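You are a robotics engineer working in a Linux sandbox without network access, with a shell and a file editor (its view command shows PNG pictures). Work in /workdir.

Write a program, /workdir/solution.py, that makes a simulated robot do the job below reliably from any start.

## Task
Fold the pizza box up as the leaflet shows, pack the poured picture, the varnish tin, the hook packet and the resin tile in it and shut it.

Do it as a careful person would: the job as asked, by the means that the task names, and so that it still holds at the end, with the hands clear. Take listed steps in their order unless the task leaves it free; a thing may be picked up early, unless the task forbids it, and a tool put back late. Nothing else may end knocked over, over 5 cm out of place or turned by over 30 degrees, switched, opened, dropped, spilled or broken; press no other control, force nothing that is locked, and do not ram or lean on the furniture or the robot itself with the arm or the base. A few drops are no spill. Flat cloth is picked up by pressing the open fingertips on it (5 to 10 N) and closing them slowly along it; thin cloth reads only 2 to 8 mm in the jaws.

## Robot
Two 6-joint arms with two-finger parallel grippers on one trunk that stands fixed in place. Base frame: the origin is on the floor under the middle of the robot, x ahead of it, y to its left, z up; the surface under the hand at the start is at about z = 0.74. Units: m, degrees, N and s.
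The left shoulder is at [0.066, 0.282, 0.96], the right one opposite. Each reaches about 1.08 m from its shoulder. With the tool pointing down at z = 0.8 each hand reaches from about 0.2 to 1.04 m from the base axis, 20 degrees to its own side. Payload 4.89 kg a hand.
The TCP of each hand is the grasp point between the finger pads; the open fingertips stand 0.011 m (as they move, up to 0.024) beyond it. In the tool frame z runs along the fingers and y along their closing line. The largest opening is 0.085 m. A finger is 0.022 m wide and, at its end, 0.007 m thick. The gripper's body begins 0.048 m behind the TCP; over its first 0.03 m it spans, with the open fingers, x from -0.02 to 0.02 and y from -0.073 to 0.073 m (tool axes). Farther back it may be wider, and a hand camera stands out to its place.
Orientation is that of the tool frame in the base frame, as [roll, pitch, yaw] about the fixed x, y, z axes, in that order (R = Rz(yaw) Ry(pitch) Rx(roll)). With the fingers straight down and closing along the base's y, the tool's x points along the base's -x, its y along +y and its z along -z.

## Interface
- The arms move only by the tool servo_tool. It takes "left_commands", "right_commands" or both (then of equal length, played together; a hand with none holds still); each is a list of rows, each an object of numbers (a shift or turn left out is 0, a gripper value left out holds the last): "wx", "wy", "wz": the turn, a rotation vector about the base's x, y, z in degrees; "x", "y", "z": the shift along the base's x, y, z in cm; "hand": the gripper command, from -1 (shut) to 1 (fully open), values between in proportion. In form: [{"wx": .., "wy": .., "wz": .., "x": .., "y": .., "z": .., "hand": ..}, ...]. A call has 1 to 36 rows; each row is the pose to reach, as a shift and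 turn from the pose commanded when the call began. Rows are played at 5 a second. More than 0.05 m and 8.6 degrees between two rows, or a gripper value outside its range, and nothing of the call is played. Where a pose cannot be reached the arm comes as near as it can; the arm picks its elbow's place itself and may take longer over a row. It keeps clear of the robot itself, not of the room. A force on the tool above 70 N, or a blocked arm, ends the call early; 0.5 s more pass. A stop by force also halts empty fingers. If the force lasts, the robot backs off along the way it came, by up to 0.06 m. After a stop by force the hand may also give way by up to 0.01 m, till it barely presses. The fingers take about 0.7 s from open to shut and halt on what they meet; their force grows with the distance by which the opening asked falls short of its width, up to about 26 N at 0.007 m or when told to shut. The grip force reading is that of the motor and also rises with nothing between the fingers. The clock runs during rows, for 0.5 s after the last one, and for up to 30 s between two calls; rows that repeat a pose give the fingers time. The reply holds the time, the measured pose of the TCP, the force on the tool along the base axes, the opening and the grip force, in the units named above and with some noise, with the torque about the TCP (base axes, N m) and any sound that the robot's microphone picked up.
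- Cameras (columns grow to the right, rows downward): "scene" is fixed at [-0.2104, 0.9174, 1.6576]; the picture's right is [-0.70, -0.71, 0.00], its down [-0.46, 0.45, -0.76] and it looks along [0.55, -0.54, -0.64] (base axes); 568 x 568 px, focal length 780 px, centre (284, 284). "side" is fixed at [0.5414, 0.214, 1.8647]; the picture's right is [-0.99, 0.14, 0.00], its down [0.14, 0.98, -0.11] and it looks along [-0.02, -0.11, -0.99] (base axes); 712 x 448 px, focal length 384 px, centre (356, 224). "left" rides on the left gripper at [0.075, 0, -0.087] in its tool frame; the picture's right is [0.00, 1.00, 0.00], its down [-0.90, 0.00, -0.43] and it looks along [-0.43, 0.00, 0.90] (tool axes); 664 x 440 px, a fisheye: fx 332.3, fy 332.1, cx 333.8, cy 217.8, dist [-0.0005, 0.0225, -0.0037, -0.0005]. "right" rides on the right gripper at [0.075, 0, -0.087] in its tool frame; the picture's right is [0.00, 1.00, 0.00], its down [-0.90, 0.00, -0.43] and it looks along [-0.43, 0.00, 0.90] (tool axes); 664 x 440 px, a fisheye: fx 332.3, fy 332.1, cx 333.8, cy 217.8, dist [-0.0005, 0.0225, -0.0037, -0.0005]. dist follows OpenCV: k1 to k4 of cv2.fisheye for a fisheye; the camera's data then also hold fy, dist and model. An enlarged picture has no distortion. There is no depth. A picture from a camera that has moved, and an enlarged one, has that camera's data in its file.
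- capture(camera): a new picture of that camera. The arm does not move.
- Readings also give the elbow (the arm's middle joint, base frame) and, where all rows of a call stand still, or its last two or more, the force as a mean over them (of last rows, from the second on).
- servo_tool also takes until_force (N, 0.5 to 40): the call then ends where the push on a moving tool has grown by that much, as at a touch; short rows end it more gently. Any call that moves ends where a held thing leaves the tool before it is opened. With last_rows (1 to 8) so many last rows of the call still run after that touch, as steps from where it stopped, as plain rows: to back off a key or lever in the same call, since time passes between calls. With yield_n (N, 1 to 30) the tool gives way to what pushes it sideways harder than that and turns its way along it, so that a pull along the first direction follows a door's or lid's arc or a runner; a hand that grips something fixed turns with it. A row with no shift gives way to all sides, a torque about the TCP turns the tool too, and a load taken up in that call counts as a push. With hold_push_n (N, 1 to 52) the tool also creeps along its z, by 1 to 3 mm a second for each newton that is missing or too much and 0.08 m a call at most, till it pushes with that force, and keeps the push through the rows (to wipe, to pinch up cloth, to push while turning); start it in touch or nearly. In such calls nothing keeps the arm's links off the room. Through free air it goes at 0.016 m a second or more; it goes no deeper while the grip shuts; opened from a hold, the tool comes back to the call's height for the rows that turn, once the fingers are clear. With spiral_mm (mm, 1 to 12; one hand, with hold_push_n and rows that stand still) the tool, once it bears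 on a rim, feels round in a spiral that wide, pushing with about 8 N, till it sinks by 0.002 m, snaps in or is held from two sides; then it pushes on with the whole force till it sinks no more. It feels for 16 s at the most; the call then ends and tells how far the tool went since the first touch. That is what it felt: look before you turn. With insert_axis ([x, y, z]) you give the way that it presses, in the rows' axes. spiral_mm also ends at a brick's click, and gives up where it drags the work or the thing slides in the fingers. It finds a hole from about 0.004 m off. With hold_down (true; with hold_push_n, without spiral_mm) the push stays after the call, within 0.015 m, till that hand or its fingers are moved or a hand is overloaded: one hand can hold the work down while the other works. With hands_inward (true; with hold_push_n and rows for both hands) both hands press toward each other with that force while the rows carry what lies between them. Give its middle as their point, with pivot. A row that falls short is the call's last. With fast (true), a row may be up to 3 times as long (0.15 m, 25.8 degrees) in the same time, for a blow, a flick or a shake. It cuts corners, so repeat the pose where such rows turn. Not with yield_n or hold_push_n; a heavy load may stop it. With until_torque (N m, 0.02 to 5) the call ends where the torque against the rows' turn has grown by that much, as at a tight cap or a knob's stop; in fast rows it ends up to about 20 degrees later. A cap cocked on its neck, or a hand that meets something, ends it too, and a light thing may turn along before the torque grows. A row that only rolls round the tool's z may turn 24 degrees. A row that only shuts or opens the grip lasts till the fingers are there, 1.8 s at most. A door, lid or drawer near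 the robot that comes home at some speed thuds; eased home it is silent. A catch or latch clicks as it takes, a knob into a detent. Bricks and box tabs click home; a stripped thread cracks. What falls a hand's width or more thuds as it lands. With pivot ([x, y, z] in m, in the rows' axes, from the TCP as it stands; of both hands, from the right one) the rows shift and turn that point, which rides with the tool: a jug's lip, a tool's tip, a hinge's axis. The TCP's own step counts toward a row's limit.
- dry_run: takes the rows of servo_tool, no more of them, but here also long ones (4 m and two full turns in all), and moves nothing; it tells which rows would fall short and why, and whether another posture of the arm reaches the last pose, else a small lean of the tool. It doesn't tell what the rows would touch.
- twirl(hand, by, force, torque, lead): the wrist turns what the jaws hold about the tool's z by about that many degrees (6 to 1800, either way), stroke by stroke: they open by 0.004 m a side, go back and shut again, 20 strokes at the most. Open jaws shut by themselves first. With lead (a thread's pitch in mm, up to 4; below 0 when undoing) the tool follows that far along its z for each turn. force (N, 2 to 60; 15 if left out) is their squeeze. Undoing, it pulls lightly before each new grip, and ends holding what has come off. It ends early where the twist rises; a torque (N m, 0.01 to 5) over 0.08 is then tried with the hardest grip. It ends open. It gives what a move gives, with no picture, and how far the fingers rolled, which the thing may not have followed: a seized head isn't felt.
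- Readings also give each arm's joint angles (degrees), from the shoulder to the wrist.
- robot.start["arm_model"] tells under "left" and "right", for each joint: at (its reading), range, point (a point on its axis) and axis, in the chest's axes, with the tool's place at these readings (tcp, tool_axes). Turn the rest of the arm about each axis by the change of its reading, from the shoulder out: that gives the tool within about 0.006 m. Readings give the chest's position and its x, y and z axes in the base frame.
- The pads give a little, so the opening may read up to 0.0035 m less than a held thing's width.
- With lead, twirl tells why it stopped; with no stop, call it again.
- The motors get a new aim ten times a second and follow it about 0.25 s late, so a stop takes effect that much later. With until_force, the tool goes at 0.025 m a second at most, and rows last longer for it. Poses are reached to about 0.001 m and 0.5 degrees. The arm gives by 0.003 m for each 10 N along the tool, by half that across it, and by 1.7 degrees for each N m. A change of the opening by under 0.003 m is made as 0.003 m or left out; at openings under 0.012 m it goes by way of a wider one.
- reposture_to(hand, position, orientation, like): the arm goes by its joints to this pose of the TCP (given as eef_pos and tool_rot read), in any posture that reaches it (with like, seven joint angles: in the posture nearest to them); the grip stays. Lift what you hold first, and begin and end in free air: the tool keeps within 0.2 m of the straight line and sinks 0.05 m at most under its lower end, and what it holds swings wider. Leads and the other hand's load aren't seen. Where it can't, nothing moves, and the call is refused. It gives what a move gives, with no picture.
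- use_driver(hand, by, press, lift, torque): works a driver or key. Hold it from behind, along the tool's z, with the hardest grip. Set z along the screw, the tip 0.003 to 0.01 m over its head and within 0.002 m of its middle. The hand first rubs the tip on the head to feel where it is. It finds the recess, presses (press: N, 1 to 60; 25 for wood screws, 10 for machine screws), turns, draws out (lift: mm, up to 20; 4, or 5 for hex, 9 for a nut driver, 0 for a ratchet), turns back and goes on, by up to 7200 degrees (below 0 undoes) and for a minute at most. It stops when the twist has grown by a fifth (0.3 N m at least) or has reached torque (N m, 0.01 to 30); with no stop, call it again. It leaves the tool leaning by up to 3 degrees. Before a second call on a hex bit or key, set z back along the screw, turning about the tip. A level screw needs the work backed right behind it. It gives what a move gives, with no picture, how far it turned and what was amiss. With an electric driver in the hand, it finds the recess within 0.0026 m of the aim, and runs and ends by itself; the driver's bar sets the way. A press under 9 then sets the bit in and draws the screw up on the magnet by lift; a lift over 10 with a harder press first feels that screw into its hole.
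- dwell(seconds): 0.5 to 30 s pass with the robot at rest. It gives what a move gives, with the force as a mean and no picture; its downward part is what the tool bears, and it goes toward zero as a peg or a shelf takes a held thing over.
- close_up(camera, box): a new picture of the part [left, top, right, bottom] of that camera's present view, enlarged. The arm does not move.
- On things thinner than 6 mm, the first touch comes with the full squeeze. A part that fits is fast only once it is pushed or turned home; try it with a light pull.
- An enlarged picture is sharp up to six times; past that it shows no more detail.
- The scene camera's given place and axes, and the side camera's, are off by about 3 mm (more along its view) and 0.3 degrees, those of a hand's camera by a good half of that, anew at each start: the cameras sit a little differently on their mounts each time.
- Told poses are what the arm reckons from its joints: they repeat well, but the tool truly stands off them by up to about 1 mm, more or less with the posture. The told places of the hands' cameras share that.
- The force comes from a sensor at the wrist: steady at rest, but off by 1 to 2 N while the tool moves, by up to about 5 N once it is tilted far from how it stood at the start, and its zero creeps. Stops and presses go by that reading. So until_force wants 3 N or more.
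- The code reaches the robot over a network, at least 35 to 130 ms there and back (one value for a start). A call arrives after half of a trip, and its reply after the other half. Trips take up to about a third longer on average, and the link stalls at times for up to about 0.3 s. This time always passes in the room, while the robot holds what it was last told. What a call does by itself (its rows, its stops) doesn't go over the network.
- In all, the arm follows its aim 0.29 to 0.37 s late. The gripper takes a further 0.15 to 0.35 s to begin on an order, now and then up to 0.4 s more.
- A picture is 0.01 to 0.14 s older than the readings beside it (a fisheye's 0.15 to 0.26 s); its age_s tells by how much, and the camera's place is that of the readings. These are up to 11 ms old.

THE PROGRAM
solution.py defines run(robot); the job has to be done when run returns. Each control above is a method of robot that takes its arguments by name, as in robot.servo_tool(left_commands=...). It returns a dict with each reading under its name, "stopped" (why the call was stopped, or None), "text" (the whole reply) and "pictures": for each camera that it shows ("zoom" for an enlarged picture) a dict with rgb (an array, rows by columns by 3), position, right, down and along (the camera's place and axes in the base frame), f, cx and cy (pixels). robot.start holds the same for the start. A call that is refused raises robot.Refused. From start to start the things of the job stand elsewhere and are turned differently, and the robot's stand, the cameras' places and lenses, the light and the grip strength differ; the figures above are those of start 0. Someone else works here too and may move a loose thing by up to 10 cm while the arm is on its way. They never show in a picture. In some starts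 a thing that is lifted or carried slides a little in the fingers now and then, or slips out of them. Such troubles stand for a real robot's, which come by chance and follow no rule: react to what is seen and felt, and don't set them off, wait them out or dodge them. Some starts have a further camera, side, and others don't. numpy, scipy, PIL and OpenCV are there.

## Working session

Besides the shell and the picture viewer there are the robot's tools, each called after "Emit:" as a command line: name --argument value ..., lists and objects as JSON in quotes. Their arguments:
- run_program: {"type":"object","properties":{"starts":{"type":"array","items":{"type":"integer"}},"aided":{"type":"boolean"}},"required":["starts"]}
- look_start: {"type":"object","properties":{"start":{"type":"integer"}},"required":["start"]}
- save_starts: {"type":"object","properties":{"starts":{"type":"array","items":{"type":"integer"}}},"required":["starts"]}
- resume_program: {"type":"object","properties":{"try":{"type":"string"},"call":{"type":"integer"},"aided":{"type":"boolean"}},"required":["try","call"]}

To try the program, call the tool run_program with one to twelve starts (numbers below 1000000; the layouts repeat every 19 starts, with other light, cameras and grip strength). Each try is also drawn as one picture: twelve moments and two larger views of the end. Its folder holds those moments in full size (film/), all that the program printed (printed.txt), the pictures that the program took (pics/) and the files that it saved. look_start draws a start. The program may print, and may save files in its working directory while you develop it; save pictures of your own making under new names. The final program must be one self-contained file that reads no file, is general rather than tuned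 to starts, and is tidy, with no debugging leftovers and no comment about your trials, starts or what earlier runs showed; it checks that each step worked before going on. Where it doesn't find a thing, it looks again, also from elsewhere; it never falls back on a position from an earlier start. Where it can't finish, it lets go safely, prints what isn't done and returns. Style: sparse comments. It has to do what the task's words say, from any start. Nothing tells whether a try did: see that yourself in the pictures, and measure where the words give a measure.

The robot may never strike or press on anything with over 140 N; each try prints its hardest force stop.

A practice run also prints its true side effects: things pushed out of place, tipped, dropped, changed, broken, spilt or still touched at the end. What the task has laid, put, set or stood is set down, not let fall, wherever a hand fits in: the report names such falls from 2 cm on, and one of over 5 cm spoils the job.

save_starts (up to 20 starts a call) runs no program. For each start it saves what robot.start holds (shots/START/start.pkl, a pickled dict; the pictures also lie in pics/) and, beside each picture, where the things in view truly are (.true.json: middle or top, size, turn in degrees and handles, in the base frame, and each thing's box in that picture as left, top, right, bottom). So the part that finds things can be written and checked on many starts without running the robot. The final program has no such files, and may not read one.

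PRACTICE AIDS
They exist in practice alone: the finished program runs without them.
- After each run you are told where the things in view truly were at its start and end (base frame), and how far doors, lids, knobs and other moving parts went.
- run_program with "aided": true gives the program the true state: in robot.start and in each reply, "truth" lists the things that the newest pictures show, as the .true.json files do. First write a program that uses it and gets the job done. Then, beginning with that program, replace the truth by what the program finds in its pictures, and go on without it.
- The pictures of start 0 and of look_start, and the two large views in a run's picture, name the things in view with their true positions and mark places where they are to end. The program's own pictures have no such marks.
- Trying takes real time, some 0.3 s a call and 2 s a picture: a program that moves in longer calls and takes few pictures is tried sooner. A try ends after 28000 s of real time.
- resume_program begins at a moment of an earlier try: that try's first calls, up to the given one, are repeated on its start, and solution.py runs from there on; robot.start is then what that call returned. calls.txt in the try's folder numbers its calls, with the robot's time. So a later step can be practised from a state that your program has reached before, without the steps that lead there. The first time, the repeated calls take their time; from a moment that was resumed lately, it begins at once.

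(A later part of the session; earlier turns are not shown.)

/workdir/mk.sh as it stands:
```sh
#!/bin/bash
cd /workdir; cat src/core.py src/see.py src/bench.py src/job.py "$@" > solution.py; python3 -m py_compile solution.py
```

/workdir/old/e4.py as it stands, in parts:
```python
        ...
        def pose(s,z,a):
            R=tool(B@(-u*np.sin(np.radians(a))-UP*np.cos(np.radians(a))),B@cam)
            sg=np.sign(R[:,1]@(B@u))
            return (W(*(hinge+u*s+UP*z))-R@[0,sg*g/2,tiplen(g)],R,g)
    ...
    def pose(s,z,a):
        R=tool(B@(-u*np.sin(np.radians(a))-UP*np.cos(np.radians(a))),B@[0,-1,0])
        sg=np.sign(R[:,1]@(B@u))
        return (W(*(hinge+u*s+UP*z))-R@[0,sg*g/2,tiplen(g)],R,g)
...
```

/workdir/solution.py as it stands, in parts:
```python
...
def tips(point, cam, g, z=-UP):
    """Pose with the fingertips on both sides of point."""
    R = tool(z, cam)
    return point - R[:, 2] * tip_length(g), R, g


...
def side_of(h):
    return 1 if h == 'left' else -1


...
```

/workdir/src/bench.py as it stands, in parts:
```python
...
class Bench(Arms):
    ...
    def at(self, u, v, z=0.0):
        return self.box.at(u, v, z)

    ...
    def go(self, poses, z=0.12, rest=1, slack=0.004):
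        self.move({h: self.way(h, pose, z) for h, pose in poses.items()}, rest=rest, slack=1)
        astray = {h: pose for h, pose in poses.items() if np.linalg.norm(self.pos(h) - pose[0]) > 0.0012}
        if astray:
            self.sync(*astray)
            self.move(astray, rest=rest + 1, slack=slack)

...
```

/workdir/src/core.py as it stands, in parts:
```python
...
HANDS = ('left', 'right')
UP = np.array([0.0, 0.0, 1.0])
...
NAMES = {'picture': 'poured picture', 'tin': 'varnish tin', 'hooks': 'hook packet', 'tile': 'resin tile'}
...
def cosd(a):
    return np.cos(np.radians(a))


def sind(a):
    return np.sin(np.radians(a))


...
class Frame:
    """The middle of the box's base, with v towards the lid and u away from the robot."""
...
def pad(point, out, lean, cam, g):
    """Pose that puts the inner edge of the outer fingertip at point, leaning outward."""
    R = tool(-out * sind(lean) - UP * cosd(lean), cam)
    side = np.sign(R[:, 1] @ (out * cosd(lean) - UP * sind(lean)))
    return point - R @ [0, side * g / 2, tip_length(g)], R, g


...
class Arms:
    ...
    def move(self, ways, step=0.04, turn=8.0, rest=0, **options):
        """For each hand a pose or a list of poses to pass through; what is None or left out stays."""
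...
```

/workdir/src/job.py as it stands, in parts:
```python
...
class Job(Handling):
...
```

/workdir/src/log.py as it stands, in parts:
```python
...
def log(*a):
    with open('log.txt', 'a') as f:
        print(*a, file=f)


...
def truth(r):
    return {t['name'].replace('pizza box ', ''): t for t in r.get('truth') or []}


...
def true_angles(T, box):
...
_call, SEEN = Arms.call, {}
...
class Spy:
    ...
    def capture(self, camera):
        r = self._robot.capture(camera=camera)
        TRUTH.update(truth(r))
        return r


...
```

```bash
cd /workdir && W=175 ./L 40 fold_front XXX 039 | head -70; echo; W=175 ./L 47 fold_front crease_lid 039 | head -45
```

```text
#### /workdir/runs/039_start40
== fold_front
362 rise<release F[-1 -160 102]f[1 -0 -0]w40 box[1.3 -0.2]y-0 !!['stopped in row 3 (left hand): the held thing left the tool; the commanded pose is now the measured one']
363 rise<release F[1 -159 120]f[1 1 -0]w40 box[1.3 -0.2]y-0 
365 rise<release F[1 -159 120]f[1 0 -0]w40 box[1.3 -0.2]y-0 
369 go<take_hold F[-1 -101 151]f[1 1 0]w85 box[1.3 -0.2]y-0 
372 go<hold L[1 55 31]f[0 -0 0]w40 box[1.3 -0.2]y-0 
374 hold<take_hold L[1 55 25]f[-1 0 5]w40 box[1.3 -0.2]y-0 
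376 hold<take_hold L[2 55 24]f[-5 4 35]w42 box[1.3 -0.2]y-0 
377 hold<take_hold L[1 55 24]f[-4 1 34]w42 box[1.3 -0.2]y-0 
    track ok c0.79 moved[0 0]y-0.0 box[1.0 -0.4]y-0 
381 go<pry F[-1 -187 33]f[0 0 1]w40 L[1 55 24]f[-3 1 34]w42 box[1.0 -0.4]y-0 
389 pry<raise_front F[-0 -151 86]f[1 -0 -0]w40 L[1 55 24]f[-3 1 34]w42 box[1.0 -0.4]y-0 
391 pry<raise_front F[-0 -193 36]f[0 0 1]w40 L[1 55 24]f[-3 2 35]w42 box[1.0 -0.4]y-0 
395 raise_front<fold F[0 -188 54]f[0 -17 4]w42 L[2 56 24]f[-3 4 34]w42 inner=13 top=13 box[1.0 0.6]y-0 
397 raise_front<fold F[-0 -149 75]f[1 -6 1]w41 L[2 56 24]f[-3 4 34]w42 inner=60 top=17 front=16 box[1.0 0.6]y-0 
400 raise_front<fold F[-0 -81 93]f[1 -3 5]w40 L[2 56 24]f[-3 3 34]w42 inner=68 front=66 e+-=87 box[1.0 0.6]y-0 
402 raise_front<fold F[-0 -199 105]f[1 -1 1]w40 L[2 56 24]f[-3 4 34]w42 inner=34 top=5 front=30 e+-=85 box[1.0 0.6]y-0 
405 go<look F[-1 -100 150]f[0 0 0]w85 L[2 56 24]f[-3 4 34]w42 box[2.0 0.6]y-0 
    track ok c0.69 moved[1 1]y0.1 box[0.9 -0.4]y-0 front=47/30 top=2/5 inner=10/34
409 go<roll_front F[-1 -233 56]f[1 -1 0]w43 L[0 54 24]f[-3 3 34]w42 box[0.9 -0.4]y-0 
412 roll_front<roll F[-1 -134 83]f[1 -2 1]w43 L[1 54 24]f[-3 3 34]w42 inner=45 top=8 front=66 e+-=87 box[0.9 -0.4]y-0 
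414 roll_front<roll F[-0 -103 80]f[2 -3 2]w43 L[1 54 24]f[-3 3 34]w42 inner=54 top=11 front=84 e--=89 e+-=89 box[0.9 -0.4]y-0 
416 roll_front<roll F[-0 -91 66]f[2 0 4]w43 L[1 54 24]f[-3 3 34]w42 top=16 inner=78 front=88 box[0.9 -0.4]y-0 
419 roll_front<roll F[-0 -88 58]f[-0 -1 4]w43 L[1 54 24]f[-3 3 34]w42 inner=93 front=90 box[0.9 -0.4]y-0 
421 roll_front<roll F[-1 -87 53]f[2 -0 4]w40 L[1 54 24]f[-3 3 34]w42 inner=105 box[0.9 -0.4]y-0 
424 roll_front<roll F[-0 -86 42]f[1 1 4]w30 L[1 54 24]f[-2 3 34]w42 inner=131 box[0.9 -0.4]y-0 
427 roll_front<roll F[-0 -82 26]f[2 -0 5]w37 L[1 54 24]f[-3 3 34]w42 inner=124 front=87 top=10 box[0.9 -0.4]y-0 
430 roll_front<roll F[-1 -85 27]f[1 4 -0]w28 L[1 54 24]f[-3 2 34]w42 inner=138 front=90 box[0.9 -0.4]y-0 
432 roll_front<roll F[-1 -87 27]f[2 7 -0]w25 L[0 54 24]f[-3 2 34]w42 top=17 box[0.9 -1.4]y-0 
434 roll_front<roll F[-0 -90 27]f[1 5 -0]w19 L[0 53 24]f[-2 1 33]w42 inner=132 top=31 box[0.9 -1.4]y-0 
436 roll_front<roll F[-1 -93 27]f[2 4 -1]w14 L[0 53 24]f[-2 0 34]w42 inner=127 top=46 s+=90 box[0.9 -1.4]y-0 
438 grip<roll_front F[-1 -95 27]f[2 -3 -1]w9 L[0 53 24]f[-3 0 34]w42 inner=122 top=57 box[0.9 -1.4]y-0 
440 grip<roll_front F[-1 -93 28]f[0 1 1]w30 L[0 53 24]f[-2 0 34]w42 inner=120 top=42 box[0.9 -1.4]y-0 
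444 go<look F[-1 -100 151]f[1 -0 1]w85 L[0 53 24]f[-3 0 34]w42 inner=80 top=27 front=52 box[0.9 -1.4]y-0 
    confirm !!NO c0.23 moved[0 0]y0.0 box[0.9 -1.4]y-0 front=47/52 top=2/27 inner=10/80 s-=89/91 s+=89/91 e--=89/88 e+-=85/88
    track ok c0.61 moved[0 -1]y0.2 box[0.8 -0.5]y-0 front=91/52 top=81/27 inner=33/80
448 go<roll_front F[-0 -232 56]f[1 -1 1]w42 L[0 54 24]f[-3 1 34]w42 box[0.8 -0.5]y-0 
451 roll_front<roll F[-1 -135 82]f[1 -1 0]w42 L[0 54 24]f[-2 1 34]w42 box[0.8 -0.5]y-0 
453 roll_front<roll F[-0 -104 82]f[1 -3 4]w43 L[0 54 24]f[-2 1 34]w42 top=32 front=71 box[0.8 -0.5]y-0 
455 roll_front<roll F[0 -91 67]f[2 -2 4]w45 L[0 54 24]f[-2 1 34]w42 front=86 box[0.8 -0.5]y-0 
457 roll_front<roll F[0 -89 59]f[2 -2 5]w46 L[0 54 24]f[-2 1 34]w42 top=30 inner=84 front=90 box[0.8 -0.5]y-0 
460 roll_front<roll F[0 -90 54]f[0 -7 7]w44 L[0 54 24]f[-2 1 34]w42 top=38 inner=91 box[0.8 -0.5]y-0 
462 roll_front<roll F[0 -86 44]f[1 -1 7]w35 L[0 54 24]f[-2 2 34]w42 top=49 inner=107 box[0.8 -0.5]y-0 
466 roll_front<roll F[0 -81 36]f[-4 -0 22]w43 L[-0 54 24]f[-2 1 35]w43 inner=85 top=67 box[0.8 -0.5]y-0 
468 roll_front<roll F[0 -84 36]f[-2 1 18]w35 L[-0 54 24]f[-2 1 35]w43 inner=80 top=83 box[0.8 -0.5]y-0 
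470 roll_front<roll F[0 -85 36]f[0 9 17]w35 L[-0 54 24]f[-2 1 35]w43 front=89 box[0.8 -0.5]y-0 
472 roll_front<roll F[0 -85 36]f[-1 14 17]w35 L[-0 54 24]f[-2 -0 35]w43 box[0.8 -0.5]y-0 
474 roll_front<roll F[0 -88 36]f[0 14 17]w35 L[0 54 24]f[-2 -0 35]w43 inner=83 box[0.8 -0.5]y-0 
480 grip<roll_front F[0 -88 36]f[-0 12 18]w35 L[0 54 24]f[-1 -1 35]w43 box[1.8 -0.5]y-0 
487 grip<roll_front F[1 -88 39]f[-1 1 5]w35 L[0 54 24]f[-1 -0 35]w43 inner=94 top=70 box[1.8 -0.5]y-0 
488 go<look F[-1 -94 106]f[1 -0 0]w31 L[0 54 24]f[-1 -0 35]w43 inner=78 top=44 front=52 box[1.8 -0.5]y-0 !!['stopped in row 3 (left hand): the held thing left the tool; the co
489 go<look F[-0 -93 120]f[1 0 1]w29 L[0 54 24]f[-2 -1 35]w43 box[1.8 -0.5]y-0 
491 go<look F[-0 -100 151]f[0 0 1]w85 L[0 54 24]f[-2 0 35]w43 box[1.8 -0.5]y-0 
    confirm !!NO c0.59 moved[0 0]y0.0 box[1.8 -0.5]y-0 front=91/52 top=81/44 inner=33/78 s-=91/91 s+=91/91 e--=89/88 e+-=85/88
    track ok c0.58 moved[-0 -0]y0.1 box[2.0 -0.3]y-0 front=92/52 top=70/44 inner=44/78
496 go<roll_front F[0 -232 56]f[1 -1 -0]w43 L[1 54 24]f[-2 1 36]w43 box[2.0 -0.3]y-0 
499 roll_front<roll F[-0 -133 83]f[1 -1 0]w43 L[1 54 24]f[-2 1 36]w43 box[2.0 -0.3]y-0 
501 roll_front<roll F[0 -103 82]f[0 -3 4]w43 L[1 54 24]f[-2 1 36]w43 top=50 inner=72 front=71 box[2.0 -0.3]y-0 
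503 roll_front<roll F[0 -91 68]f[2 -2 4]w45 L[1 54 24]f[-2 1 35]w43 top=55 front=85 box[2.0 -0.3]y-0 
505 roll_front<roll F[0 -88 59]f[1 -2 5]w48 L[1 54 24]f[-2 1 35]w43 top=52 front=89 box[2.0 -0.3]y-0 
508 roll_front<roll F[1 -89 57]f[-1 -1 5]w43 L[1 54 24]f[-2 1 36]w43 box[2.0 -0.3]y-0 !!['stopped in row 8 (left hand): the held thing left the tool; the commanded pose is now
509 roll_front<roll F[1 -89 53]f[2 -9 6]w44 L[1 54 24]f[-2 2 36]w43 top=56 front=91 e--=92 e+-=92 box[2.0 -0.3]y-0 
511 roll_front<roll F[1 -86 47]f[-2 -1 6]w38 L[1 54 24]f[-2 1 36]w43 top=68 inner=80 e--=90 box[2.0 -0.3]y-0 !!['stopped in row 4 (left hand): the held thing left the tool; th
513 roll_front<roll F[1 -86 43]f[3 -1 6]w36 L[1 54 24]f[-2 1 36]w43 top=71 inner=84 box[2.0 -0.3]y-0 
514 roll_front<roll F[1 -86 43]f[3 -1 6]w36 L[1 54 24]f[-2 1 35]w43 box[2.0 -0.3]y-0 
517 roll_front<roll F[1 -81 34]f[-2 0 21]w42 L[0 54 24]f[-1 1 35]w43 inner=79 top=83 e+-=90 box[2.0 -0.3]y-0 
519 roll_front<roll F[1 -84 36]f[-5 -2 22]w35 L[0 54 24]f[-1 1 35]w43 box[2.0 -0.3]y-0 
521 roll_front<roll F[1 -85 36]f[-3 4 21]w35 L[0 54 24]f[-1 1 34]w43 inner=77 front=89 top=87 box[2.0 -0.3]y-0 
523 roll_front<roll F[1 -86 36]f[0 12 18]w35 L[1 54 24]f[-1 0 34]w43 box[2.0 -0.3]y-0 

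#### /workdir/runs/039_start47
== fold_front
335 rise<release F[-1 -160 96]f[-0 0 -0]w40 box[0.5 2.1]y0 !!['stopped in row 3 (left hand): the held thing left the tool; the commanded pose is now the measured one']
336 rise<release F[1 -160 120]f[-0 0 -1]w40 box[0.5 2.1]y0 
337 rise<release F[1 -160 120]f[-0 1 -1]w40 box[0.5 2.1]y0 
342 go<take_hold F[1 -100 151]f[-0 0 -1]w85 box[0.5 2.1]y0 
344 go<hold L[1 55 32]f[-1 -0 1]w40 box[0.5 2.1]y0 
345 hold<take_hold L[1 56 25]f[-2 1 7]w40 box[0.5 2.1]y0 
348 hold<take_hold L[2 55 24]f[-4 5 34]w42 box[1.5 1.1]y0 
349 hold<take_hold L[2 55 24]f[-4 3 36]w43 box[1.5 1.1]y0 
    track ok c0.82 moved[-0 1]y0.0 box[1.5 0.3]y0 
352 go<pry F[-0 -186 32]f[-0 0 0]w40 L[2 54 24]f[-4 2 35]w43 box[1.5 0.3]y0 
360 pry<raise_front F[-0 -150 86]f[-0 0 -0]w40 L[2 54 24]f[-3 2 35]w43 box[1.5 0.3]y0 
362 pry<raise_front F[-1 -193 36]f[0 0 -0]w40 L[2 54 24]f[-3 3 36]w43 box[1.5 0.3]y0 
366 raise_front<fold F[1 -186 54]f[1 -14 2]w42 L[2 55 24]f[-3 5 36]w43 inner=14 top=14 box[1.5 1.3]y0 
368 raise_front<fold F[-0 -147 75]f[2 -3 -1]w40 L[2 55 24]f[-4 3 35]w43 inner=18 top=11 front=36 box[1.5 1.3]y0 
371 raise_front<fold F[-0 -81 92]f[2 -1 -1]w40 L[2 55 24]f[-4 2 35]w43 inner=14 top=8 front=89 e--=90 e+-=90 box[1.5 1.3]y0 
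374 raise_front<fold F[-0 -198 105]f[2 2 -2]w40 L[2 55 24]f[-3 2 36]w43 inner=12 top=5 front=42 e--=86 e+-=86 box[1.5 1.3]y0 
377 go<look F[0 -99 150]f[-0 0 -0]w85 L[2 55 24]f[-4 2 35]w43 box[1.5 1.3]y0 
    track ok c0.72 moved[1 0]y-0.1 box[0.5 0.9]y0 front=45/42 top=3/5 inner=11/12
381 go<roll_front F[0 -232 56]f[2 2 -1]w42 L[1 54 24]f[-4 2 36]w43 box[0.5 0.9]y0 
384 roll_front<roll F[0 -134 82]f[2 0 -2]w42 L[1 54 24]f[-3 2 35]w43 front=81 e--=89 e+-=89 box[0.5 0.9]y0 
386 roll_front<roll F[0 -103 81]f[-0 -2 2]w42 L[1 54 24]f[-3 2 35]w43 inner=28 top=19 front=91 box[0.5 0.9]y0 
388 roll_front<roll F[1 -90 67]f[1 -1 3]w42 L[1 54 24]f[-3 2 35]w43 top=56 box[0.5 0.9]y0 
390 roll_front<roll F[1 -87 58]f[1 0 3]w44 L[1 54 24]f[-3 2 35]w43 top=74 box[1.5 0.9]y0 
392 roll_front<roll F[1 -86 53]f[-1 2 3]w41 L[1 54 24]f[-3 2 35]w43 top=88 box[1.5 0.9]y0 
395 roll_front<roll F[1 -84 43]f[1 3 4]w30 L[1 54 24]f[-3 1 35]w43 top=98 inner=45 box[1.5 0.9]y0 
397 roll_front<roll F[1 -80 26]f[0 3 1]w36 L[1 54 24]f[-3 2 35]w43 inner=48 box[1.5 0.9]y0 
399 roll_front<roll F[0 -84 26]f[-0 3 -1]w28 L[1 54 24]f[-3 1 35]w43 inner=60 front=89 box[1.5 0.9]y0 
402 roll_front<roll F[0 -87 27]f[0 3 -0]w22 L[1 54 24]f[-3 1 35]w43 inner=80 top=85 box[1.5 0.9]y0 
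404 roll_front<roll F[1 -89 27]f[0 5 -1]w18 L[1 54 24]f[-3 1 35]w43 inner=93 top=76 box[1.5 -0.1]y0 
406 roll_front<roll F[0 -93 28]f[2 -1 -0]w9 L[1 54 24]f[-3 1 35]w43 inner=109 top=71 box[1.5 -0.1]y0 
412 grip<roll_front F[0 -93 28]f[2 -1 -0]w9 L[1 54 24]f[-3 1 35]w43 box[1.5 -0.1]y0 
413 grip<roll_front F[0 -93 27]f[-0 0 -0]w30 L[1 54 24]f[-3 1 35]w43 inner=104 top=75 box[1.5 -0.1]y0 
416 go<look F[1 -100 150]f[0 0 -0]w85 L[1 54 24]f[-3 1 35]w43 box[1.5 -0.1]y0 
    confirm ok c0.79 moved[0 -1]y0.3 box[1.1 1.2]y-0 front=90/90 top=90/76 inner=90/103 s-=90/90 s+=90/90 e--=90/90 e+-=90/90
418 go<seat_front F[-0 -89 82]f[0 0 -0]w0 L[0 55 24]f[-3 2 36]w43 box[1.1 1.2]y-0 
420 seat_front<roll F[0 -89 76]f[1 0 1]w0 L[0 55 24]f[-3 3 35]w43 top=78 inner=101 box[1.1 1.2]y-0 
422 seat_front<roll F[0 -89 75]f[-5 0 19]w0 L[0 55 24]f[-3 2 34]w43 top=87 inner=92 box[1.1 1.2]y-0 !!['heard: click, click']
424 rise<release F[0 -90 112]f[-0 0 -1]w0 L[0 55 24]f[-3 2 35]w43 box[1.1 1.2]y-0 
426 go<look F[-0 -100 150]f[-0 0 -0]w85 L[0 55 24]f[-3 2 35]w43 box[1.1 1.2]y-0 
    confirm ok c0.78 moved[0 -0]y0.0 box[1.0 1.5]y-0 front=90/89 top=90/87 inner=90/92 s-=90/90 s+=90/90 e--=90/90 e+-=90/90
== crease_lid
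```

```bash
cd /workdir && grep -n -E " (37[5-9]|38[0-9])\.[0-9]" runs/039_start40/calls.txt | cut -c1-150 | head; grep -h "calibrate edge" runs/039*/log.txt | cut -c1-50; W=150 ./L 22 fold_front XXX 039 | sed -n 10,20p; for s in 20 51; do W=150 ./L $s fold_front XXX 039 | grep -E "pry|raise_front" ; done
```

```text
151:151 375.7 s servo_tool
152:152 377.1 s servo_tool
153:153 377.2 s capture
154:154 377.4 s capture
155:155 380.6 s servo_tool
156:156 389.2 s servo_tool
    calibrate edge 0.379 table 0.7391 [0.8 -0.4 0.
    calibrate edge 0.431 table 0.7397 [-0.4 -1.1 -
    calibrate edge 0.581 table 0.7401 [-1.1 -0.7 -
    calibrate edge 0.429 table 0.7404 [0.9 0.9 0.4
    calibrate edge 0.579 table 0.7400 [0.0 1.6 2.7
    calibrate edge 0.529 table 0.7398 [-0.6 0.8 3.
406 hold<take_hold L[1 55 25]f[-3 3 35]w42 box[1.1 0.4]y0 
    track ok c0.85 moved[0 -0]y-0.1 box[0.9 0.7]y0 
409 go<pry F[-0 -186 33]f[0 -0 1]w40 L[1 55 25]f[-3 3 34]w42 box[0.9 0.7]y0 
416 pry<raise_front F[-0 -151 87]f[0 -0 0]w40 L[1 56 25]f[-3 3 35]w42 box[0.9 0.7]y0 
418 pry<raise_front F[0 -193 37]f[0 0 1]w40 L[1 55 25]f[-3 3 35]w42 box[0.9 0.7]y0 
422 raise_front<fold F[1 -187 54]f[-2 -13 4]w42 L[1 56 25]f[-3 5 35]w42 inner=13 top=13 box[0.9 1.7]y0 
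424 raise_front<fold F[0 -149 75]f[-0 -5 1]w41 L[1 56 25]f[-3 5 35]w42 inner=63 top=16 front=15 box[0.9 1.7]y0 
426 raise_front<fold F[0 -80 94]f[-0 -2 5]w40 L[1 56 25]f[-3 3 34]w42 inner=70 front=65 e--=88 e+-=87 box[0.9 1.7]y0 
428 raise_front<fold F[-0 -198 106]f[-1 1 1]w40 L[1 56 25]f[-2 3 34]w42 inner=35 top=4 front=29 e--=86 e+-=85 box[0.9 1.7]y0 
431 go<look F[-0 -100 151]f[1 -0 0]w85 L[1 56 25]f[-3 3 35]w42 box[0.9 1.7]y0 
    track ok c0.79 moved[1 1]y0.0 box[0.2 1.1]y0 front=47/29 top=2/4 inner=10/35
438 go<pry F[-0 -186 33]f[1 0 0]w41 L[0 53 26]f[-3 3 35]w41 box[0.5 -0.3]y-0 
446 pry<raise_front F[0 -151 87]f[1 0 -0]w41 L[0 54 26]f[-3 4 35]w41 box[0.5 -0.3]y-0 
447 pry<raise_front F[0 -193 36]f[0 0 0]w41 L[0 54 26]f[-3 4 36]w41 box[0.5 -0.3]y-0 
451 raise_front<fold F[1 -187 55]f[-0 -15 1]w42 L[0 54 26]f[-3 5 35]w41 inner=13 top=13 box[0.6 0.6]y-0 
454 raise_front<fold F[0 -148 75]f[1 -5 -1]w41 L[0 54 26]f[-3 5 35]w41 inner=30 top=10 front=32 box[0.6 0.6]y-0 
456 raise_front<fold F[0 -81 92]f[2 -1 -0]w41 L[0 54 26]f[-3 5 36]w41 inner=21 top=6 front=88 e+-=90 e--=90 box[0.6 0.6]y-0 
458 raise_front<fold F[-0 -199 106]f[1 1 -2]w41 L[0 54 26]f[-3 4 35]w41 inner=18 top=3 front=42 e--=86 e+-=86 box[0.6 0.6]y-0 
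558 go<pry F[3 173 24]f[-5 -2 49]w43 L[115 285 33]f[-0 0 -0]w40 box[-0.2 0.2]y-0 
563 pry<crease F[3 173 24]f[-5 -1 50]w43 L[98 286 46]f[14 3 1]w42 w+=33 box[0.8 0.3]y-0 
564 pry<crease F[2 173 24]f[-5 -1 50]w43 L[122 285 36]f[-0 0 -0]w40 w+=11 box[0.8 0.3]y-0 
602 go<pry F[40 176 24]f[-5 -4 48]w43 L[-50 355 33]f[-1 1 0]w40 box[-0.5 -0.7]y0 
606 pry<crease F[40 175 24]f[-4 -8 49]w43 L[-51 338 47]f[-5 20 7]w43 flap=34 box[1.6 -1.4]y-1 
608 pry<crease F[41 175 24]f[-5 -7 49]w43 L[-50 362 36]f[-1 1 -0]w40 flap=12 box[1.6 -1.4]y-1 
407 go<pry F[-1 -186 33]f[-1 0 -0]w40 L[0 54 24]f[-3 2 34]w43 box[-0.7 0.1]y-0 
415 pry<raise_front F[-1 -151 86]f[-1 0 -0]w40 L[0 55 24]f[-3 3 34]w43 front=4 box[0.3 1.1]y-0 
416 pry<raise_front F[-1 -193 37]f[-1 0 0]w40 L[0 54 24]f[-3 3 34]w43 box[0.3 0.1]y-0 
421 raise_front<fold F[-1 -182 52]f[-3 -0 2]w40 L[0 55 24]f[-3 3 34]w43 inner=3 top=4 front=15 box[0.3 1.1]y-0 
423 raise_front<fold F[-1 -147 74]f[-2 -2 2]w41 L[0 55 24]f[-3 3 34]w43 top=6 front=40 box[0.3 1.1]y-0 
426 raise_front<fold F[-1 -81 92]f[1 -3 1]w41 L[0 55 24]f[-3 3 34]w43 front=90 e--=90 e+-=90 box[0.3 1.1]y-0 
429 raise_front<fold F[-0 -198 106]f[-1 2 2]w40 L[0 55 24]f[-3 3 34]w43 inner=1 top=1 front=44 e+-=86 e--=86 box[0.3 1.1]y-0 
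524 go<pry F[1 168 24]f[-4 -2 48]w46 L[116 286 32]f[-1 -0 1]w40 box[-1.0 0.1]y0 
529 pry<crease F[1 168 24]f[-5 -2 48]w46 L[97 287 46]f[12 3 2]w42 w+=34 box[-0.0 0.1]y-1 
530 pry<crease F[1 168 24]f[-4 -1 48]w46 L[123 285 37]f[-1 -1 1]w40 w+=12 box[-0.0 0.1]y-1 
570 go<pry F[41 175 24]f[-6 -3 49]w45 L[-50 356 32]f[-1 -0 1]w40 box[-0.9 0.0]y-0 
575 pry<crease F[40 175 24]f[-6 -5 49]w45 L[-50 338 46]f[-3 17 7]w44 flap=34 box[0.1 -0.9]y-0 
576 pry<crease F[41 175 24]f[-6 -4 49]w45 L[-51 362 37]f[-0 -0 1]w40 flap=12 box[0.1 -0.9]y-0 
```

```bash
cd /workdir && cat > src/resume.py <<'EOF'


def resumed(robot, edge, mounts=None):
    robot = Spy(robot)
    job = Job(robot)
    job.edge = edge
    T = {}
    for c in ('scene', 'left', 'right'):
        T.update(truth(robot.capture(camera=c)))
    b = T['pizza box']
    job.box = Frame([*b['centre'][:2], 0.74], b['yaw'] + 90)
    job.angles = {k: a for k, a in true_angles(T, job.box).items() if abs(a) > 1}
    for n, full in NAMES.items():
        if full in T:
            job.items[n] = (np.r_[T[full]['centre'][:2], 0.74], T[full]['yaw'])
    if mounts is not None:
        job.mounts = dict(zip(HANDS, np.array(mounts)))
    SEEN.update(job.angles)
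    log('== survey')
    return job
EOF
cat > mounts.py <<'EOF'
import sys,ds,numpy as np
d=ds.load('runs/'+sys.argv[1],False)
m={e['hand']:e['mount'] for e in d}
print([np.round(m[h],5).tolist() for h in ('left','right')])
EOF
python3 mounts.py 039_start40
cat > src/x.py <<'EOF'


def run(robot):
    job = resumed(robot, 0.58)
    self, h = job, job.F
    out, cam, hinge = -self.v, -self.u, self.at(0, -0.0965)
    r, load = 0.1005, 0.009
    P = lambda s, z, lean: pad(hinge + out * s + UP * z, out, lean, cam, 0.04)
    self.go({h: P(r + 0.007, 0.008, 5)}, z=0.09)
    self.move({h: [P(r + 0.007, -0.0035, 5), P(r - load, -0.0035, 5)]}, step=0.004, rest=2)
    self.move({h: P(r - load, 0, 5)}, step=0.004, rest=2)
    for t in (2, 4, 7, 10, 15, 20, 28, 36, 45):
        self.move({h: P((r - load) * cosd(t), (r - load) * sind(t), 5)}, step=0.004, rest=1)
    self.move({h: [P(r * cosd(45) + 0.012, r * sind(45), 5), P(r + 0.014, 0.012, 5)]}, step=0.02, rest=3)
EOF
./mk.sh src/log.py src/resume.py src/x.py
```

```text
[[-0.00114, -0.00066, -0.00132, 0.00195, -0.00173, -0.00215], [-0.00114, -0.00043, 0.00165, 0.00039, 0.00349, -0.0006]]
```

Emit:
resume_program --try "039_start40" --call 154 --aided true

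```text
start 40: the program ran to its end; ended at 402 s after 16 calls; force stops 0; side effects: home box is still touched; picture: runs/040_start40/film.png
truly, at the start (base frame, m): pizza box middle [0.754, 0.126, 0.741], turned -180.0 degrees; poured picture middle [0.709, 0.497, 0.748], turned 111.0 degrees; pizza box inside top [0.754, 0.124, 0.743], turned -180.0 degrees; varnish tin middle [0.681, 0.389, 0.749], turned 101.0 degrees; hook packet middle [0.781, -0.316, 0.749], turned 19.0 degrees; resin tile middle [0.954, -0.25, 0.748], turned 139.0 degrees; pizza box right lid wing middle [0.65, -0.115, 0.741], turned to 0.0 degrees (shut 90.0, open 0.0); pizza box right back ear middle [0.639, 0.004, 0.741], turned to 0.0 degrees (shut 90.0, open 0.0); pizza box lid middle [0.756, -0.111, 0.741], turned to 0.0 degrees (shut 90.0, open 0.0); pizza box right front ear middle [0.637, 0.247, 0.741], turned to -0.0 degrees (shut 90.0, open 0.0); pizza box back wall middle [0.755, 0.005, 0.741], turned to -0.0 degrees (shut 90.0, open 0.0); pizza box right side middle [0.638, 0.125, 0.741], turned to 0.0 degrees (shut 90.0, open 0.0); pizza box lid flap middle [0.757, -0.222, 0.741], turned to 0.0 degrees (shut 90.0, open 0.0); pizza box inner wall middle [0.752, 0.301, 0.741], turned to 0.0 degrees (shut 90.0, open 0.0); pizza box wall top middle [0.752, 0.274, 0.741], turned to -0.0 degrees (shut 90.0, open 0.0); pizza box front wall middle [0.753, 0.246, 0.741], turned to -0.0 degrees (shut 90.0, open 0.0)
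truly, at the end (base frame, m): pizza box middle [0.67, 0.04, 0.741], turned -180.0 degrees; poured picture middle [0.709, 0.497, 0.748], turned 111.0 degrees; pizza box inside top [0.67, 0.038, 0.743], turned -180.0 degrees; varnish tin middle [0.681, 0.389, 0.749], turned 101.0 degrees; hook packet middle [0.781, -0.44, 0.749], turned 90.0 degrees; resin tile middle [0.954, -0.25, 0.748], turned 139.0 degrees; pizza box inner wall middle [0.669, 0.215, 0.743], turned to -1.5 degrees (shut 90.0, open 0.0); pizza box wall top middle [0.669, 0.188, 0.742], turned to 4.2 degrees (shut 90.0, open 0.0); pizza box back wall middle [0.67, -0.081, 0.741], turned to 0.0 degrees (shut 90.0, open 0.0); pizza box right back ear middle [0.605, -0.056, 0.766], turned to 85.8 degrees (shut 90.0, open 0.0); pizza box left back ear middle [0.735, -0.056, 0.767], turned to 85.2 degrees (shut 90.0, open 0.0); pizza box front wall middle [0.669, 0.16, 0.742], turned to 0.0 degrees (shut 90.0, open 0.0); pizza box right side middle [0.577, 0.039, 0.766], turned to 88.5 degrees (shut 90.0, open 0.0); pizza box left side middle [0.762, 0.04, 0.766], turned to 87.5 degrees (shut 90.0, open 0.0); pizza box left front ear middle [0.733, 0.135, 0.767], turned to 84.9 degrees (shut 90.0, open 0.0); pizza box right front ear middle [0.606, 0.134, 0.766], turned to 86.9 degrees (shut 90.0, open 0.0)
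truly, parts that move: pizza box right lid wing turns from 90 (shut) to 0 (open) degrees: 0 at the start, 0 to 0 on the way, 0 at the end; pizza box right back ear turns from 90 (shut) to 0 (open) degrees: 0 at the start, -78.9 to 145.9 on the way, 85.8 at the end; pizza box lid turns from 90 (shut) to 0 (open) degrees: 0 at the start, -0.1 to 0.8 on the way, 0 at the end; pizza box right front ear turns from 90 (shut) to 0 (open) degrees: -0 at the start, -78.9 to 148.3 on the way, 86.9 at the end; pizza box back wall turns from 90 (shut) to 0 (open) degrees: -0 at the start, -0.6 to 0.5 on the way, 0 at the end; pizza box right side turns from 90 (shut) to 0 (open) degrees: 0 at the start, 0 to 162 on the way, 88.5 at the end; pizza box lid flap turns from 90 (shut) to 0 (open) degrees: 0 at the start, 0 to 0 on the way, 0 at the end; pizza box inner wall turns from 90 (shut) to 0 (open) degrees: 0 at the start, -1.5 to 14.4 on the way, -1.5 at the end
```

```bash
cd /workdir && ./L | sed 's/L\[.*w4[0-9] / /' | cut -c1-120
```

```text
#### /workdir/runs/040_start40
== survey
382 go F[1 -186 32]f[0 0 0]w40  box[0.0 0.0]y0 
384  F[1 -177 24]f[-3 -17 11]w43  box[0.0 0.0]y0 
386  F[1 -176 24]f[-0 -18 4]w43  box[0.0 1.0]y0 
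387  F[2 -176 26]f[1 -16 1]w43  box[0.0 1.0]y0 
388  F[2 -176 30]f[3 -15 1]w43  inner=3 top=3 box[0.0 1.0]y0 
390  F[2 -175 35]f[1 -14 2]w42  inner=6 top=6 box[0.0 1.0]y0 
391  F[2 -174 40]f[1 -12 2]w42  inner=8 top=8 box[0.0 1.0]y0 
392  F[2 -171 48]f[2 -11 2]w41  inner=10 top=11 front=4 box[0.0 2.0]y0 
394  F[2 -168 56]f[1 -10 3]w41  inner=12 top=13 front=7 box[0.0 2.0]y0 
396  F[2 -162 67]f[3 -8 2]w41  inner=14 top=18 front=10 box[0.0 2.0]y0 
398  F[1 -152 78]f[1 0 0]w40  top=4 inner=-2 front=0 box[0.0 2.0]y0 
399  F[1 -143 88]f[1 -0 0]w40  box[1.0 2.0]y0 
402  F[1 -193 36]f[1 -0 1]w40  box[1.0 1.0]y0 
```

```bash
cd /workdir
cat t_reach.py; grep -h "track" runs/039*/log.txt | head -0; for s in 20 22 40 47 48 51; do W=140 ./L $s lay_out fold_sides 039 | grep track | tail -1; done
```

```text
from t_lib import *
def slack(h,pose):
    p,R=pose[:2]; z=R[:,2]; w=p-z*0.2423; s=1 if h=='left' else -1
    d=w-[0.06,0.42*s,0.96]; r=np.hypot(*d[:2]); a=heading(d)+s*np.degrees(np.arcsin(0.1266/r))
    e,n=level(a),level(a+90); l=unit(np.cross(n,z)); l*=np.sign(l@e)
    q=d-l*0.1; return 0.825-np.hypot(q@e,q[2])
for edge in (.48,.53,.58):
  for y0 in (-0.05,0,0.03,0.06,0.09,0.12,0.14):
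    b=Frame([edge+0.085,y0,0.74],-90); u,v=b.u,b.v
    t=88;lean=45; lid=tips(b.at(0,0.0965+0.2312*cosd(t),0.2312*sind(t))+(v*cosd(t+60)+UP*sind(t+60))*0.02,-u,0,v*sind(lean)-UP*cosd(lean))
    o={'Fside':slack('left',pad(b.at(0.0915+0.028,-0.05,0.005),u,26,-v,0.04)),'Fside0':slack('left',pad(b.at(0.0915+0.06,-0.05,0.0),u,15,-v,0.04)),
       'Fhold':slack('left',tips(b.at(0.04,0.175,0.11),-v,0.04)),'Fhold25':slack('left',tips(b.at(0,0.25,0.11),-v,0.04)),'Lhold':slack('right',tips(b.at(0,-0.16,0.11),v,0.04)),
       'Lwing':slack('right',pad(b.at(0.087+0.024,0.285,0.005),u,26,v,0.04)),'lid':slack('right',lid),'Ltile':slack('right',tips(b.at(0.053,-0.024,0.11),v,0.04)),'Lvia':slack('right',tips(b.at(0.18,0,0.07),v,0.04))}
    print(edge,y0,' '.join(f'{k}={x*1000:.0f}' for k,x in o.items() if x<0.06))
    track ok c0.86 moved[-1 6]y-0.6 box[0.2 -0.1]y1 
    track ok c0.94 moved[-2 5]y0.6 box[1.2 0.8]y0 
    track ok c0.80 moved[-1 -6]y0.1 box[1.4 -0.1]y-0 
    track ok c0.87 moved[-3 5]y-0.4 box[0.9 0.6]y0 
    track ok c0.88 moved[-3 6]y-0.2 box[0.8 -0.6]y0 
    track ok c0.86 moved[-1 -6]y0.0 box[0.0 -0.2]y-0 
```

```bash
cd /workdir && ./mk.sh && cat > t_reach2.py <<'EOF'
from solution import *
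def near(h,pose):
    p,R=pose[:2]; w=p-R[:,2]*0.2423; s=side_of(h)
    return np.hypot(*(w-[0.06,0.42*s,0.96])[:2])
for inset in (.085,.072):
 for edge in (.38,.43,.48):
  for y0 in (0,0.06,0.09,0.11,0.12,0.135):
    b=Frame([edge+inset,y0,0.74],-90); u,v=b.u,b.v
    o={'Fside':near('left',pad(b.at(-0.0915-0.0535,-0.05,0.0),-u,20,-v,0.06)),'Lwing':near('right',pad(b.at(-0.087-0.045,0.285,0.0),-u,20,v,0.06)),
     'Fcorner':near('left',pad(b.at(-inset-0.014,-0.2,0),-v,45,-u,0.04)),'Froll':near('left',pad(b.at(0,-0.2,0.05),-v,45,-u,0.04)),'Lcam':near('right',tips(b.at(0,0.37,0.03),-u,0,-v*sind(60)-UP*cosd(60)))}
    print(inset,edge,y0,' '.join(f'{k}={x*1000:.0f}' for k,x in o.items() if x<0.33))
EOF
python3 t_reach2.py; grep -n -i "reach\|blocked" runs/036*/log.txt runs/037*/log.txt runs/038*/log.txt runs/039*/log.txt | cut -c1-230 | head -20
```

```text
0.085 0.38 0 Lwing=251 Fcorner=310
0.085 0.38 0.06 Lwing=288 Fcorner=306
0.085 0.38 0.09 Lwing=309 Fcorner=309
0.085 0.38 0.11 Fside=327 Lwing=324 Fcorner=312
0.085 0.38 0.12 Fside=319 Fcorner=315
0.085 0.38 0.135 Fside=308 Fcorner=318
0.085 0.43 0 Lwing=295
0.085 0.43 0.06 Lwing=326
0.085 0.43 0.09 
0.085 0.43 0.11 
0.085 0.43 0.12 
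0.085 0.43 0.135 
0.085 0.48 0 
0.085 0.48 0.06 
0.085 0.48 0.09 
0.085 0.48 0.11 
0.085 0.48 0.12 
0.085 0.48 0.135 
0.072 0.38 0 Lwing=240 Fcorner=310
0.072 0.38 0.06 Lwing=279 Fcorner=306
0.072 0.38 0.09 Lwing=300 Fcorner=309
0.072 0.38 0.11 Fside=320 Lwing=316 Fcorner=312
0.072 0.38 0.12 Fside=312 Lwing=323 Fcorner=315
0.072 0.38 0.135 Fside=300 Fcorner=318
0.072 0.43 0 Lwing=283
0.072 0.43 0.06 Lwing=316
0.072 0.43 0.09 
0.072 0.43 0.11 
0.072 0.43 0.12 
0.072 0.43 0.135 
0.072 0.48 0 Lwing=328
0.072 0.48 0.06 
0.072 0.48 0.09 
0.072 0.48 0.11 
0.072 0.48 0.12 
0.072 0.48 0.135 
runs/036_start19/log.txt:51:106 go<crease F[-131 -54 105]f[-1 1 1]w40 L[-0 65 24]f[-6 3 50]w43 box[-0.0 -1.1]y-0 !!["left hand out of reach, approached as far as the arm can: row 8 (row 8: the arm would meet the robot's body; s"]
runs/036_start19/log.txt:52:107 go<crease F[-131 -53 103]f[-1 1 1]w40 L[-0 65 24]f[-6 3 50]w43 box[-0.0 -1.1]y-0 !!["left hand out of reach, approached as far as the arm can: row 1 (row 1: the arm would meet the robot's body; s"]
runs/036_start19/log.txt:53:    !!SNAG go<crease ('out of reach',)
runs/036_start19/log.txt:57:114 go<crease F[-130 -54 105]f[-1 1 1]w40 L[-1 65 24]f[-6 3 50]w43 box[-0.3 -0.9]y-0 !!["left hand out of reach, approached as far as the arm can: row 8 (row 8: the arm would meet the robot's body; s"]
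runs/036_start19/log.txt:58:114 go<crease F[-130 -54 105]f[-1 1 1]w40 L[-1 65 24]f[-6 3 50]w43 box[0.7 -0.9]y-0 !!["left hand out of reach, approached as far as the arm can: row 1 (row 1: the arm would meet the robot's body; s"]
runs/036_start19/log.txt:59:    !!SNAG go<crease ('out of reach',)
runs/036_start19/log.txt:63:122 go<crease F[-131 -54 105]f[-1 1 1]w40 L[-1 65 24]f[-6 3 49]w43 box[0.5 -1.1]y-0 !!["left hand out of reach, approached as far as the arm can: row 8 (row 8: the arm would meet the robot's body; s"]
runs/036_start19/log.txt:64:122 go<crease F[-130 -53 105]f[-1 1 1]w40 L[-1 65 24]f[-5 3 49]w43 box[0.5 -1.1]y-0 !!["left hand out of reach, approached as far as the arm can: row 1 (row 1: the arm would meet the robot's body; s"]
runs/036_start19/log.txt:65:    !!SNAG go<crease ('out of reach',)
runs/036_start19/log.txt:69:129 go<crease F[-130 -53 105]f[-1 1 1]w40 L[-1 65 24]f[-5 2 49]w43 box[0.4 -1.8]y-0 !!["left hand out of reach, approached as far as the arm can: row 8 (row 8: the arm would meet the robot's body; s"]
runs/036_start19/log.txt:70:130 go<crease F[-130 -53 105]f[-1 0 1]w40 L[-1 65 24]f[-5 2 49]w43 box[0.4 -1.8]y-0 !!["left hand out of reach, approached as far as the arm can: row 1 (row 1: the arm would meet the robot's body; s"]
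runs/036_start19/log.txt:71:    !!SNAG go<crease ('out of reach',)grep: runs/037*/log.txt: No such file or directory
grep: runs/038*/log.txt: No such file or directory
```

```bash
cd /workdir && W=165 ./L 20 raise_lid XXX 039 | grep -v -E "rise<|carry<|go<hover|go<park|go<look" | awk '{print}' | grep -E "track|confirm|lower_lid|lift_lid|!!|==|brace" | cut -c1-165
```

```text
== raise_lid
    track ok c0.69 moved[-2 -1]y0.2 box[-0.2 0.2]y-0 
639 go<brace F[-0 -150 87]f[0 0 -2]w0 box[-0.2 0.2]y-0 
641 brace<lift_lid F[0 -103 87]f[0 -0 -2]w0 box[-0.2 0.2]y-0 
643 brace<lift_lid F[0 -105 75]f[-4 2 20]w0 box[-0.2 0.2]y-0 
648 go<lift_lid F[1 -105 75]f[-2 2 21]w0 L[0 368 74]f[1 2 1]w40 box[0.8 0.4]y-0 
649 lift_lid<raise_lid F[1 -105 75]f[-3 2 20]w0 L[0 349 39]f[-0 1 1]w40 box[0.8 0.4]y-0 
651 grip<lift_lid F[1 -105 75]f[-3 2 20]w0 L[0 349 39]f[0 0 1]w3 flap=60 box[0.8 0.4]y-0 
655 lift_lid<raise_lid F[1 -105 75]f[-0 3 20]w0 L[0 70 262]f[-2 0 0]w3 flap=43 lid=15 box[0.8 0.4]y-0 
661 wait<lift_lid F[1 -105 75]f[0 3 20]w0 box[0.8 0.4]y-0 
664 lift_lid<raise_lid F[1 -105 75]f[-0 2 20]w0 L[1 272 188]f[0 0 -1]w3 flap=59 lid=3 box[1.0 -0.6]y-0 
666 grip<lift_lid F[1 -105 75]f[-0 2 20]w0 L[0 272 188]f[-0 1 -1]w40 flap=57 box[1.0 -0.6]y-0 
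668 lift_lid<raise_lid F[1 -105 75]f[-0 2 20]w0 L[0 262 257]f[-1 0 -1]w40 box[1.0 -0.6]y-0 
    track ok c0.75 moved[1 -1]y0.1 box[0.2 0.2]y-0 back=29/30 lid=3
== pack
    track ok c0.75 moved[0 1]y-0.1 box[-0.0 -1.2]y-0 
    track ok c0.76 moved[-0 -0]y0.0 box[0.1 -0.8]y-0 
    track ok c0.68 moved[-0 -1]y0.1 box[0.5 -0.2]y-0 
    track ok c0.68 moved[0 -0]y-0.2 box[0.3 0.0]y0 
== shut
    track ok c0.69 moved[0 0]y0.3 box[0.2 -0.0]y-0 
850 go<brace F[-0 -151 88]f[0 0 -2]w0 box[0.2 -0.0]y-0 
852 brace<lower_lid F[0 -104 87]f[1 -0 -3]w0 box[0.2 -0.0]y-0 
854 brace<lower_lid F[-0 -106 75]f[-5 3 21]w0 box[0.2 -0.0]y-0 
858 go<lower_lid F[0 -106 75]f[-5 3 21]w0 L[-0 391 43]f[1 3 3]w0 box[0.2 -0.0]y-0 
862 lower_lid<shut F[0 -106 75]f[-4 2 20]w0 L[-0 3 181]f[-0 3 3]w0 lid=44 box[0.2 -0.0]y-0 
865 lower_lid<shut F[0 -106 75]f[-4 2 20]w0 L[-0 70 76]f[1 3 3]w86 back=90 lid=60 e++=90 e-+=90 box[0.2 -0.0]y-0 
867 lower_lid<shut F[0 -146 93]f[1 1 -2]w0 box[0.2 -0.0]y-0 
870 lower_lid<shut L[0 65 63]f[1 2 2]w85 lid=75 box[0.2 -0.0]y-0 
873 lower_lid<shut F[0 -103 92]f[1 -4 -1]w0 flap=93 back=86 lid=79 box[0.2 -0.0]y-0 
874 lower_lid<shut F[-0 -103 84]f[1 -5 -1]w0 L[-0 64 62]f[1 6 5]w86 lid=82 box[0.2 -0.0]y-0 
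876 lower_lid<shut F[-0 -103 77]f[1 -4 -1]w0 L[0 63 61]f[1 5 5]w86 flap=97 lid=84 box[1.2 0.1]y-0 
877 lower_lid<shut F[0 -104 76]f[1 -6 -1]w0 L[0 61 59]f[-1 8 7]w86 flap=94 lid=87 box[1.2 0.1]y-0 
880 lower_lid<shut F[0 -76 122]f[1 1 -1]w0 lid=89 flap=90 box[0.3 -1.0]y-0 
884 lower_lid<shut F[0 -76 77]f[0 1 0]w0 flap=87 lid=93 box[0.3 -1.0]y-0 
887 lower_lid<shut L[0 90 156]f[-0 1 0]w85 box[0.3 -1.0]y-0 
894 wait<lower_lid  box[0.3 -1.0]y-0 
897 lower_lid<shut F[0 -75 176]f[-0 0 -1]w0 box[0.3 -1.0]y-0 
    confirm ok c0.82 moved[0 -2]y-0.2 box[-0.1 0.8]y-0 back=86 lid=94/93 flap=87/87
```

```bash
cd /workdir && W=200 ./L 20 shut XXX 039 | tail -5; ls runs/039_start20; W=150 ./L 20 lay_out raise_lid 039 | grep -E "track|confirm" | cut -c1-100; grep -c '!!' runs/039*/log.txt; grep -h '!!' runs/039_start{20,47,51}/log.txt | grep -v "rise<release" | cut -c1-190
```

```text
903 go<park L[-10 512 260]f[-1 0 -0]w85 box[0.3 -1.0]y-0 
908 wait<shut  box[0.3 -1.0]y-0 
910 go<look F[-0 -50 241]f[0 1 -0]w85 box[0.3 -1.0]y-0 
    confirm ok c0.82 moved[0 -2]y-0.2 box[-0.1 0.8]y-0 back=86 lid=94/93 flap=87/87
915 go<park F[104 -279 261]f[-0 1 -0]w85 box[-0.1 0.8]y-0 
calls.txt
data.pkl
film
film.png
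log.txt
pics
printed.txt
solution.py
    track ok c0.91 moved[0 0]y-0.0 box[-0.5 -0.4]y-0 
    track ok c0.86 moved[-1 6]y-0.6 box[0.2 -0.1]y1 
    track ok c0.96 moved[0 -0]y0.1 box[-0.1 0.3]y0 
    track ok c0.87 moved[6 -0]y-1.7 box[0.6 0.5]y0 s-=72/74 e--=-40/-39 e-+=-41/-39
    track ok c0.87 moved[3 0]y-0.8 box[-0.2 0.3]y-0 s-=78/77 e--=-44/-44 e-+=-43/-44
    track ok c0.84 moved[1 -0]y-0.5 box[0.3 0.2]y0 s-=97/97 e--=-45/-45 e-+=-45/-45
    track ok c0.82 moved[-7 -0]y1.8 box[0.2 -0.1]y-0 s+=95/95 e+-=-44/-44 e++=-44/-44
    track ok c0.84 moved[-1 1]y-0.1 box[0.2 -0.1]y-0 
    track ok c0.84 moved[0 -0]y-0.0 box[0.0 -0.0]y-0 s+=88 e+-=87/86
    track ok c0.76 moved[-0 0]y0.0 box[0.1 -0.1]y-0 s-=88/90 e--=87/86
    track ok c0.93 moved[-0 -0]y-0.0 box[0.3 0.2]y-0 
    track ok c0.93 moved[-0 -0]y-0.0 box[0.5 0.3]y-0 s+=89/88 e++=85/86
    track ok c0.90 moved[0 -0]y-0.0 box[0.5 0.3]y-0 s-=90/90 e-+=86/86
    track ok c0.80 moved[-0 1]y0.1 box[0.5 -0.3]y-0 
    track ok c0.71 moved[1 1]y-0.0 box[-0.5 -0.1]y-0 front=47/42 top=2/3 inner=10/18
    confirm ok c0.86 moved[0 -1]y0.1 box[0.3 0.7]y1 front=90/89 top=90/83 inner=90/96 s-=90/90 s+=90
    confirm ok c0.86 moved[-0 -0]y0.0 box[0.4 0.8]y1 front=90/89 top=90/92 inner=90/88 s-=90/90 s+=9
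    track ok c0.77 moved[-34 1]y10.2 box[-0.9 -0.6]y0 
    track ok c0.79 moved[-1 0]y0.6 box[-0.2 0.2]y-0 w-=98/98
    track ok c0.76 moved[2 0]y-0.8 box[-0.9 -0.0]y0 w+=98/98
    track ok c0.77 moved[-0 -1]y-0.0 box[-0.5 -0.7]y0 
    track ok c0.70 moved[3 -2]y-0.7 box[-1.1 0.2]y0 flap=56/56
runs/039_start20/log.txt:11
runs/039_start22/log.txt:15
runs/039_start40/log.txt:17
runs/039_start47/log.txt:7
runs/039_start48/log.txt:8
runs/039_start51/log.txt:7
186 crease<fold F[-43 -50 54]f[2 -2 3]w42 L[2 65 25]f[-1 3 49]w43 s-=128 e--=-39 e-+=-39 box[6.9 0.3]y-2 !!['stopped in row 3 (left hand): the held thing left the tool; the commanded pose is
479 roll_front<roll F[1 -85 43]f[1 -0 0]w31 L[-0 53 26]f[-2 4 36]w41 top=97 inner=46 front=89 s+=90 box[0.5 -0.1]y-0 !!['stopped in row 8 (left hand): the held thing left the tool; the comma
489 roll_front<roll F[0 -91 28]f[1 -1 2]w15 L[-0 53 26]f[-2 4 35]w41 inner=101 top=78 box[0.5 -0.1]y-0 !!['stopped in row 6 (left hand): the held thing left the tool; the commanded pose is n
490 roll_front<roll F[0 -91 28]f[0 -1 1]w15 L[-0 53 26]f[-2 4 35]w41 box[0.5 -0.1]y-0 !!['stopped in row 1 (left hand): the held thing left the tool; the commanded pose is now the measured o
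494 roll_front<roll F[0 -93 28]f[2 -0 1]w10 L[-0 53 26]f[-3 4 35]w41 inner=98 top=81 box[0.5 -0.1]y-0 !!['heard: click, click']
422 seat_front<roll F[0 -89 75]f[-5 0 19]w0 L[0 55 24]f[-3 2 34]w43 top=87 inner=92 box[1.1 1.2]y-0 !!['heard: click, click']
463 grip<roll_front F[-0 -94 28]f[1 -1 0]w9 L[0 54 24]f[-2 1 34]w43 box[-0.1 0.1]y-0 !!['heard: click, click']
```

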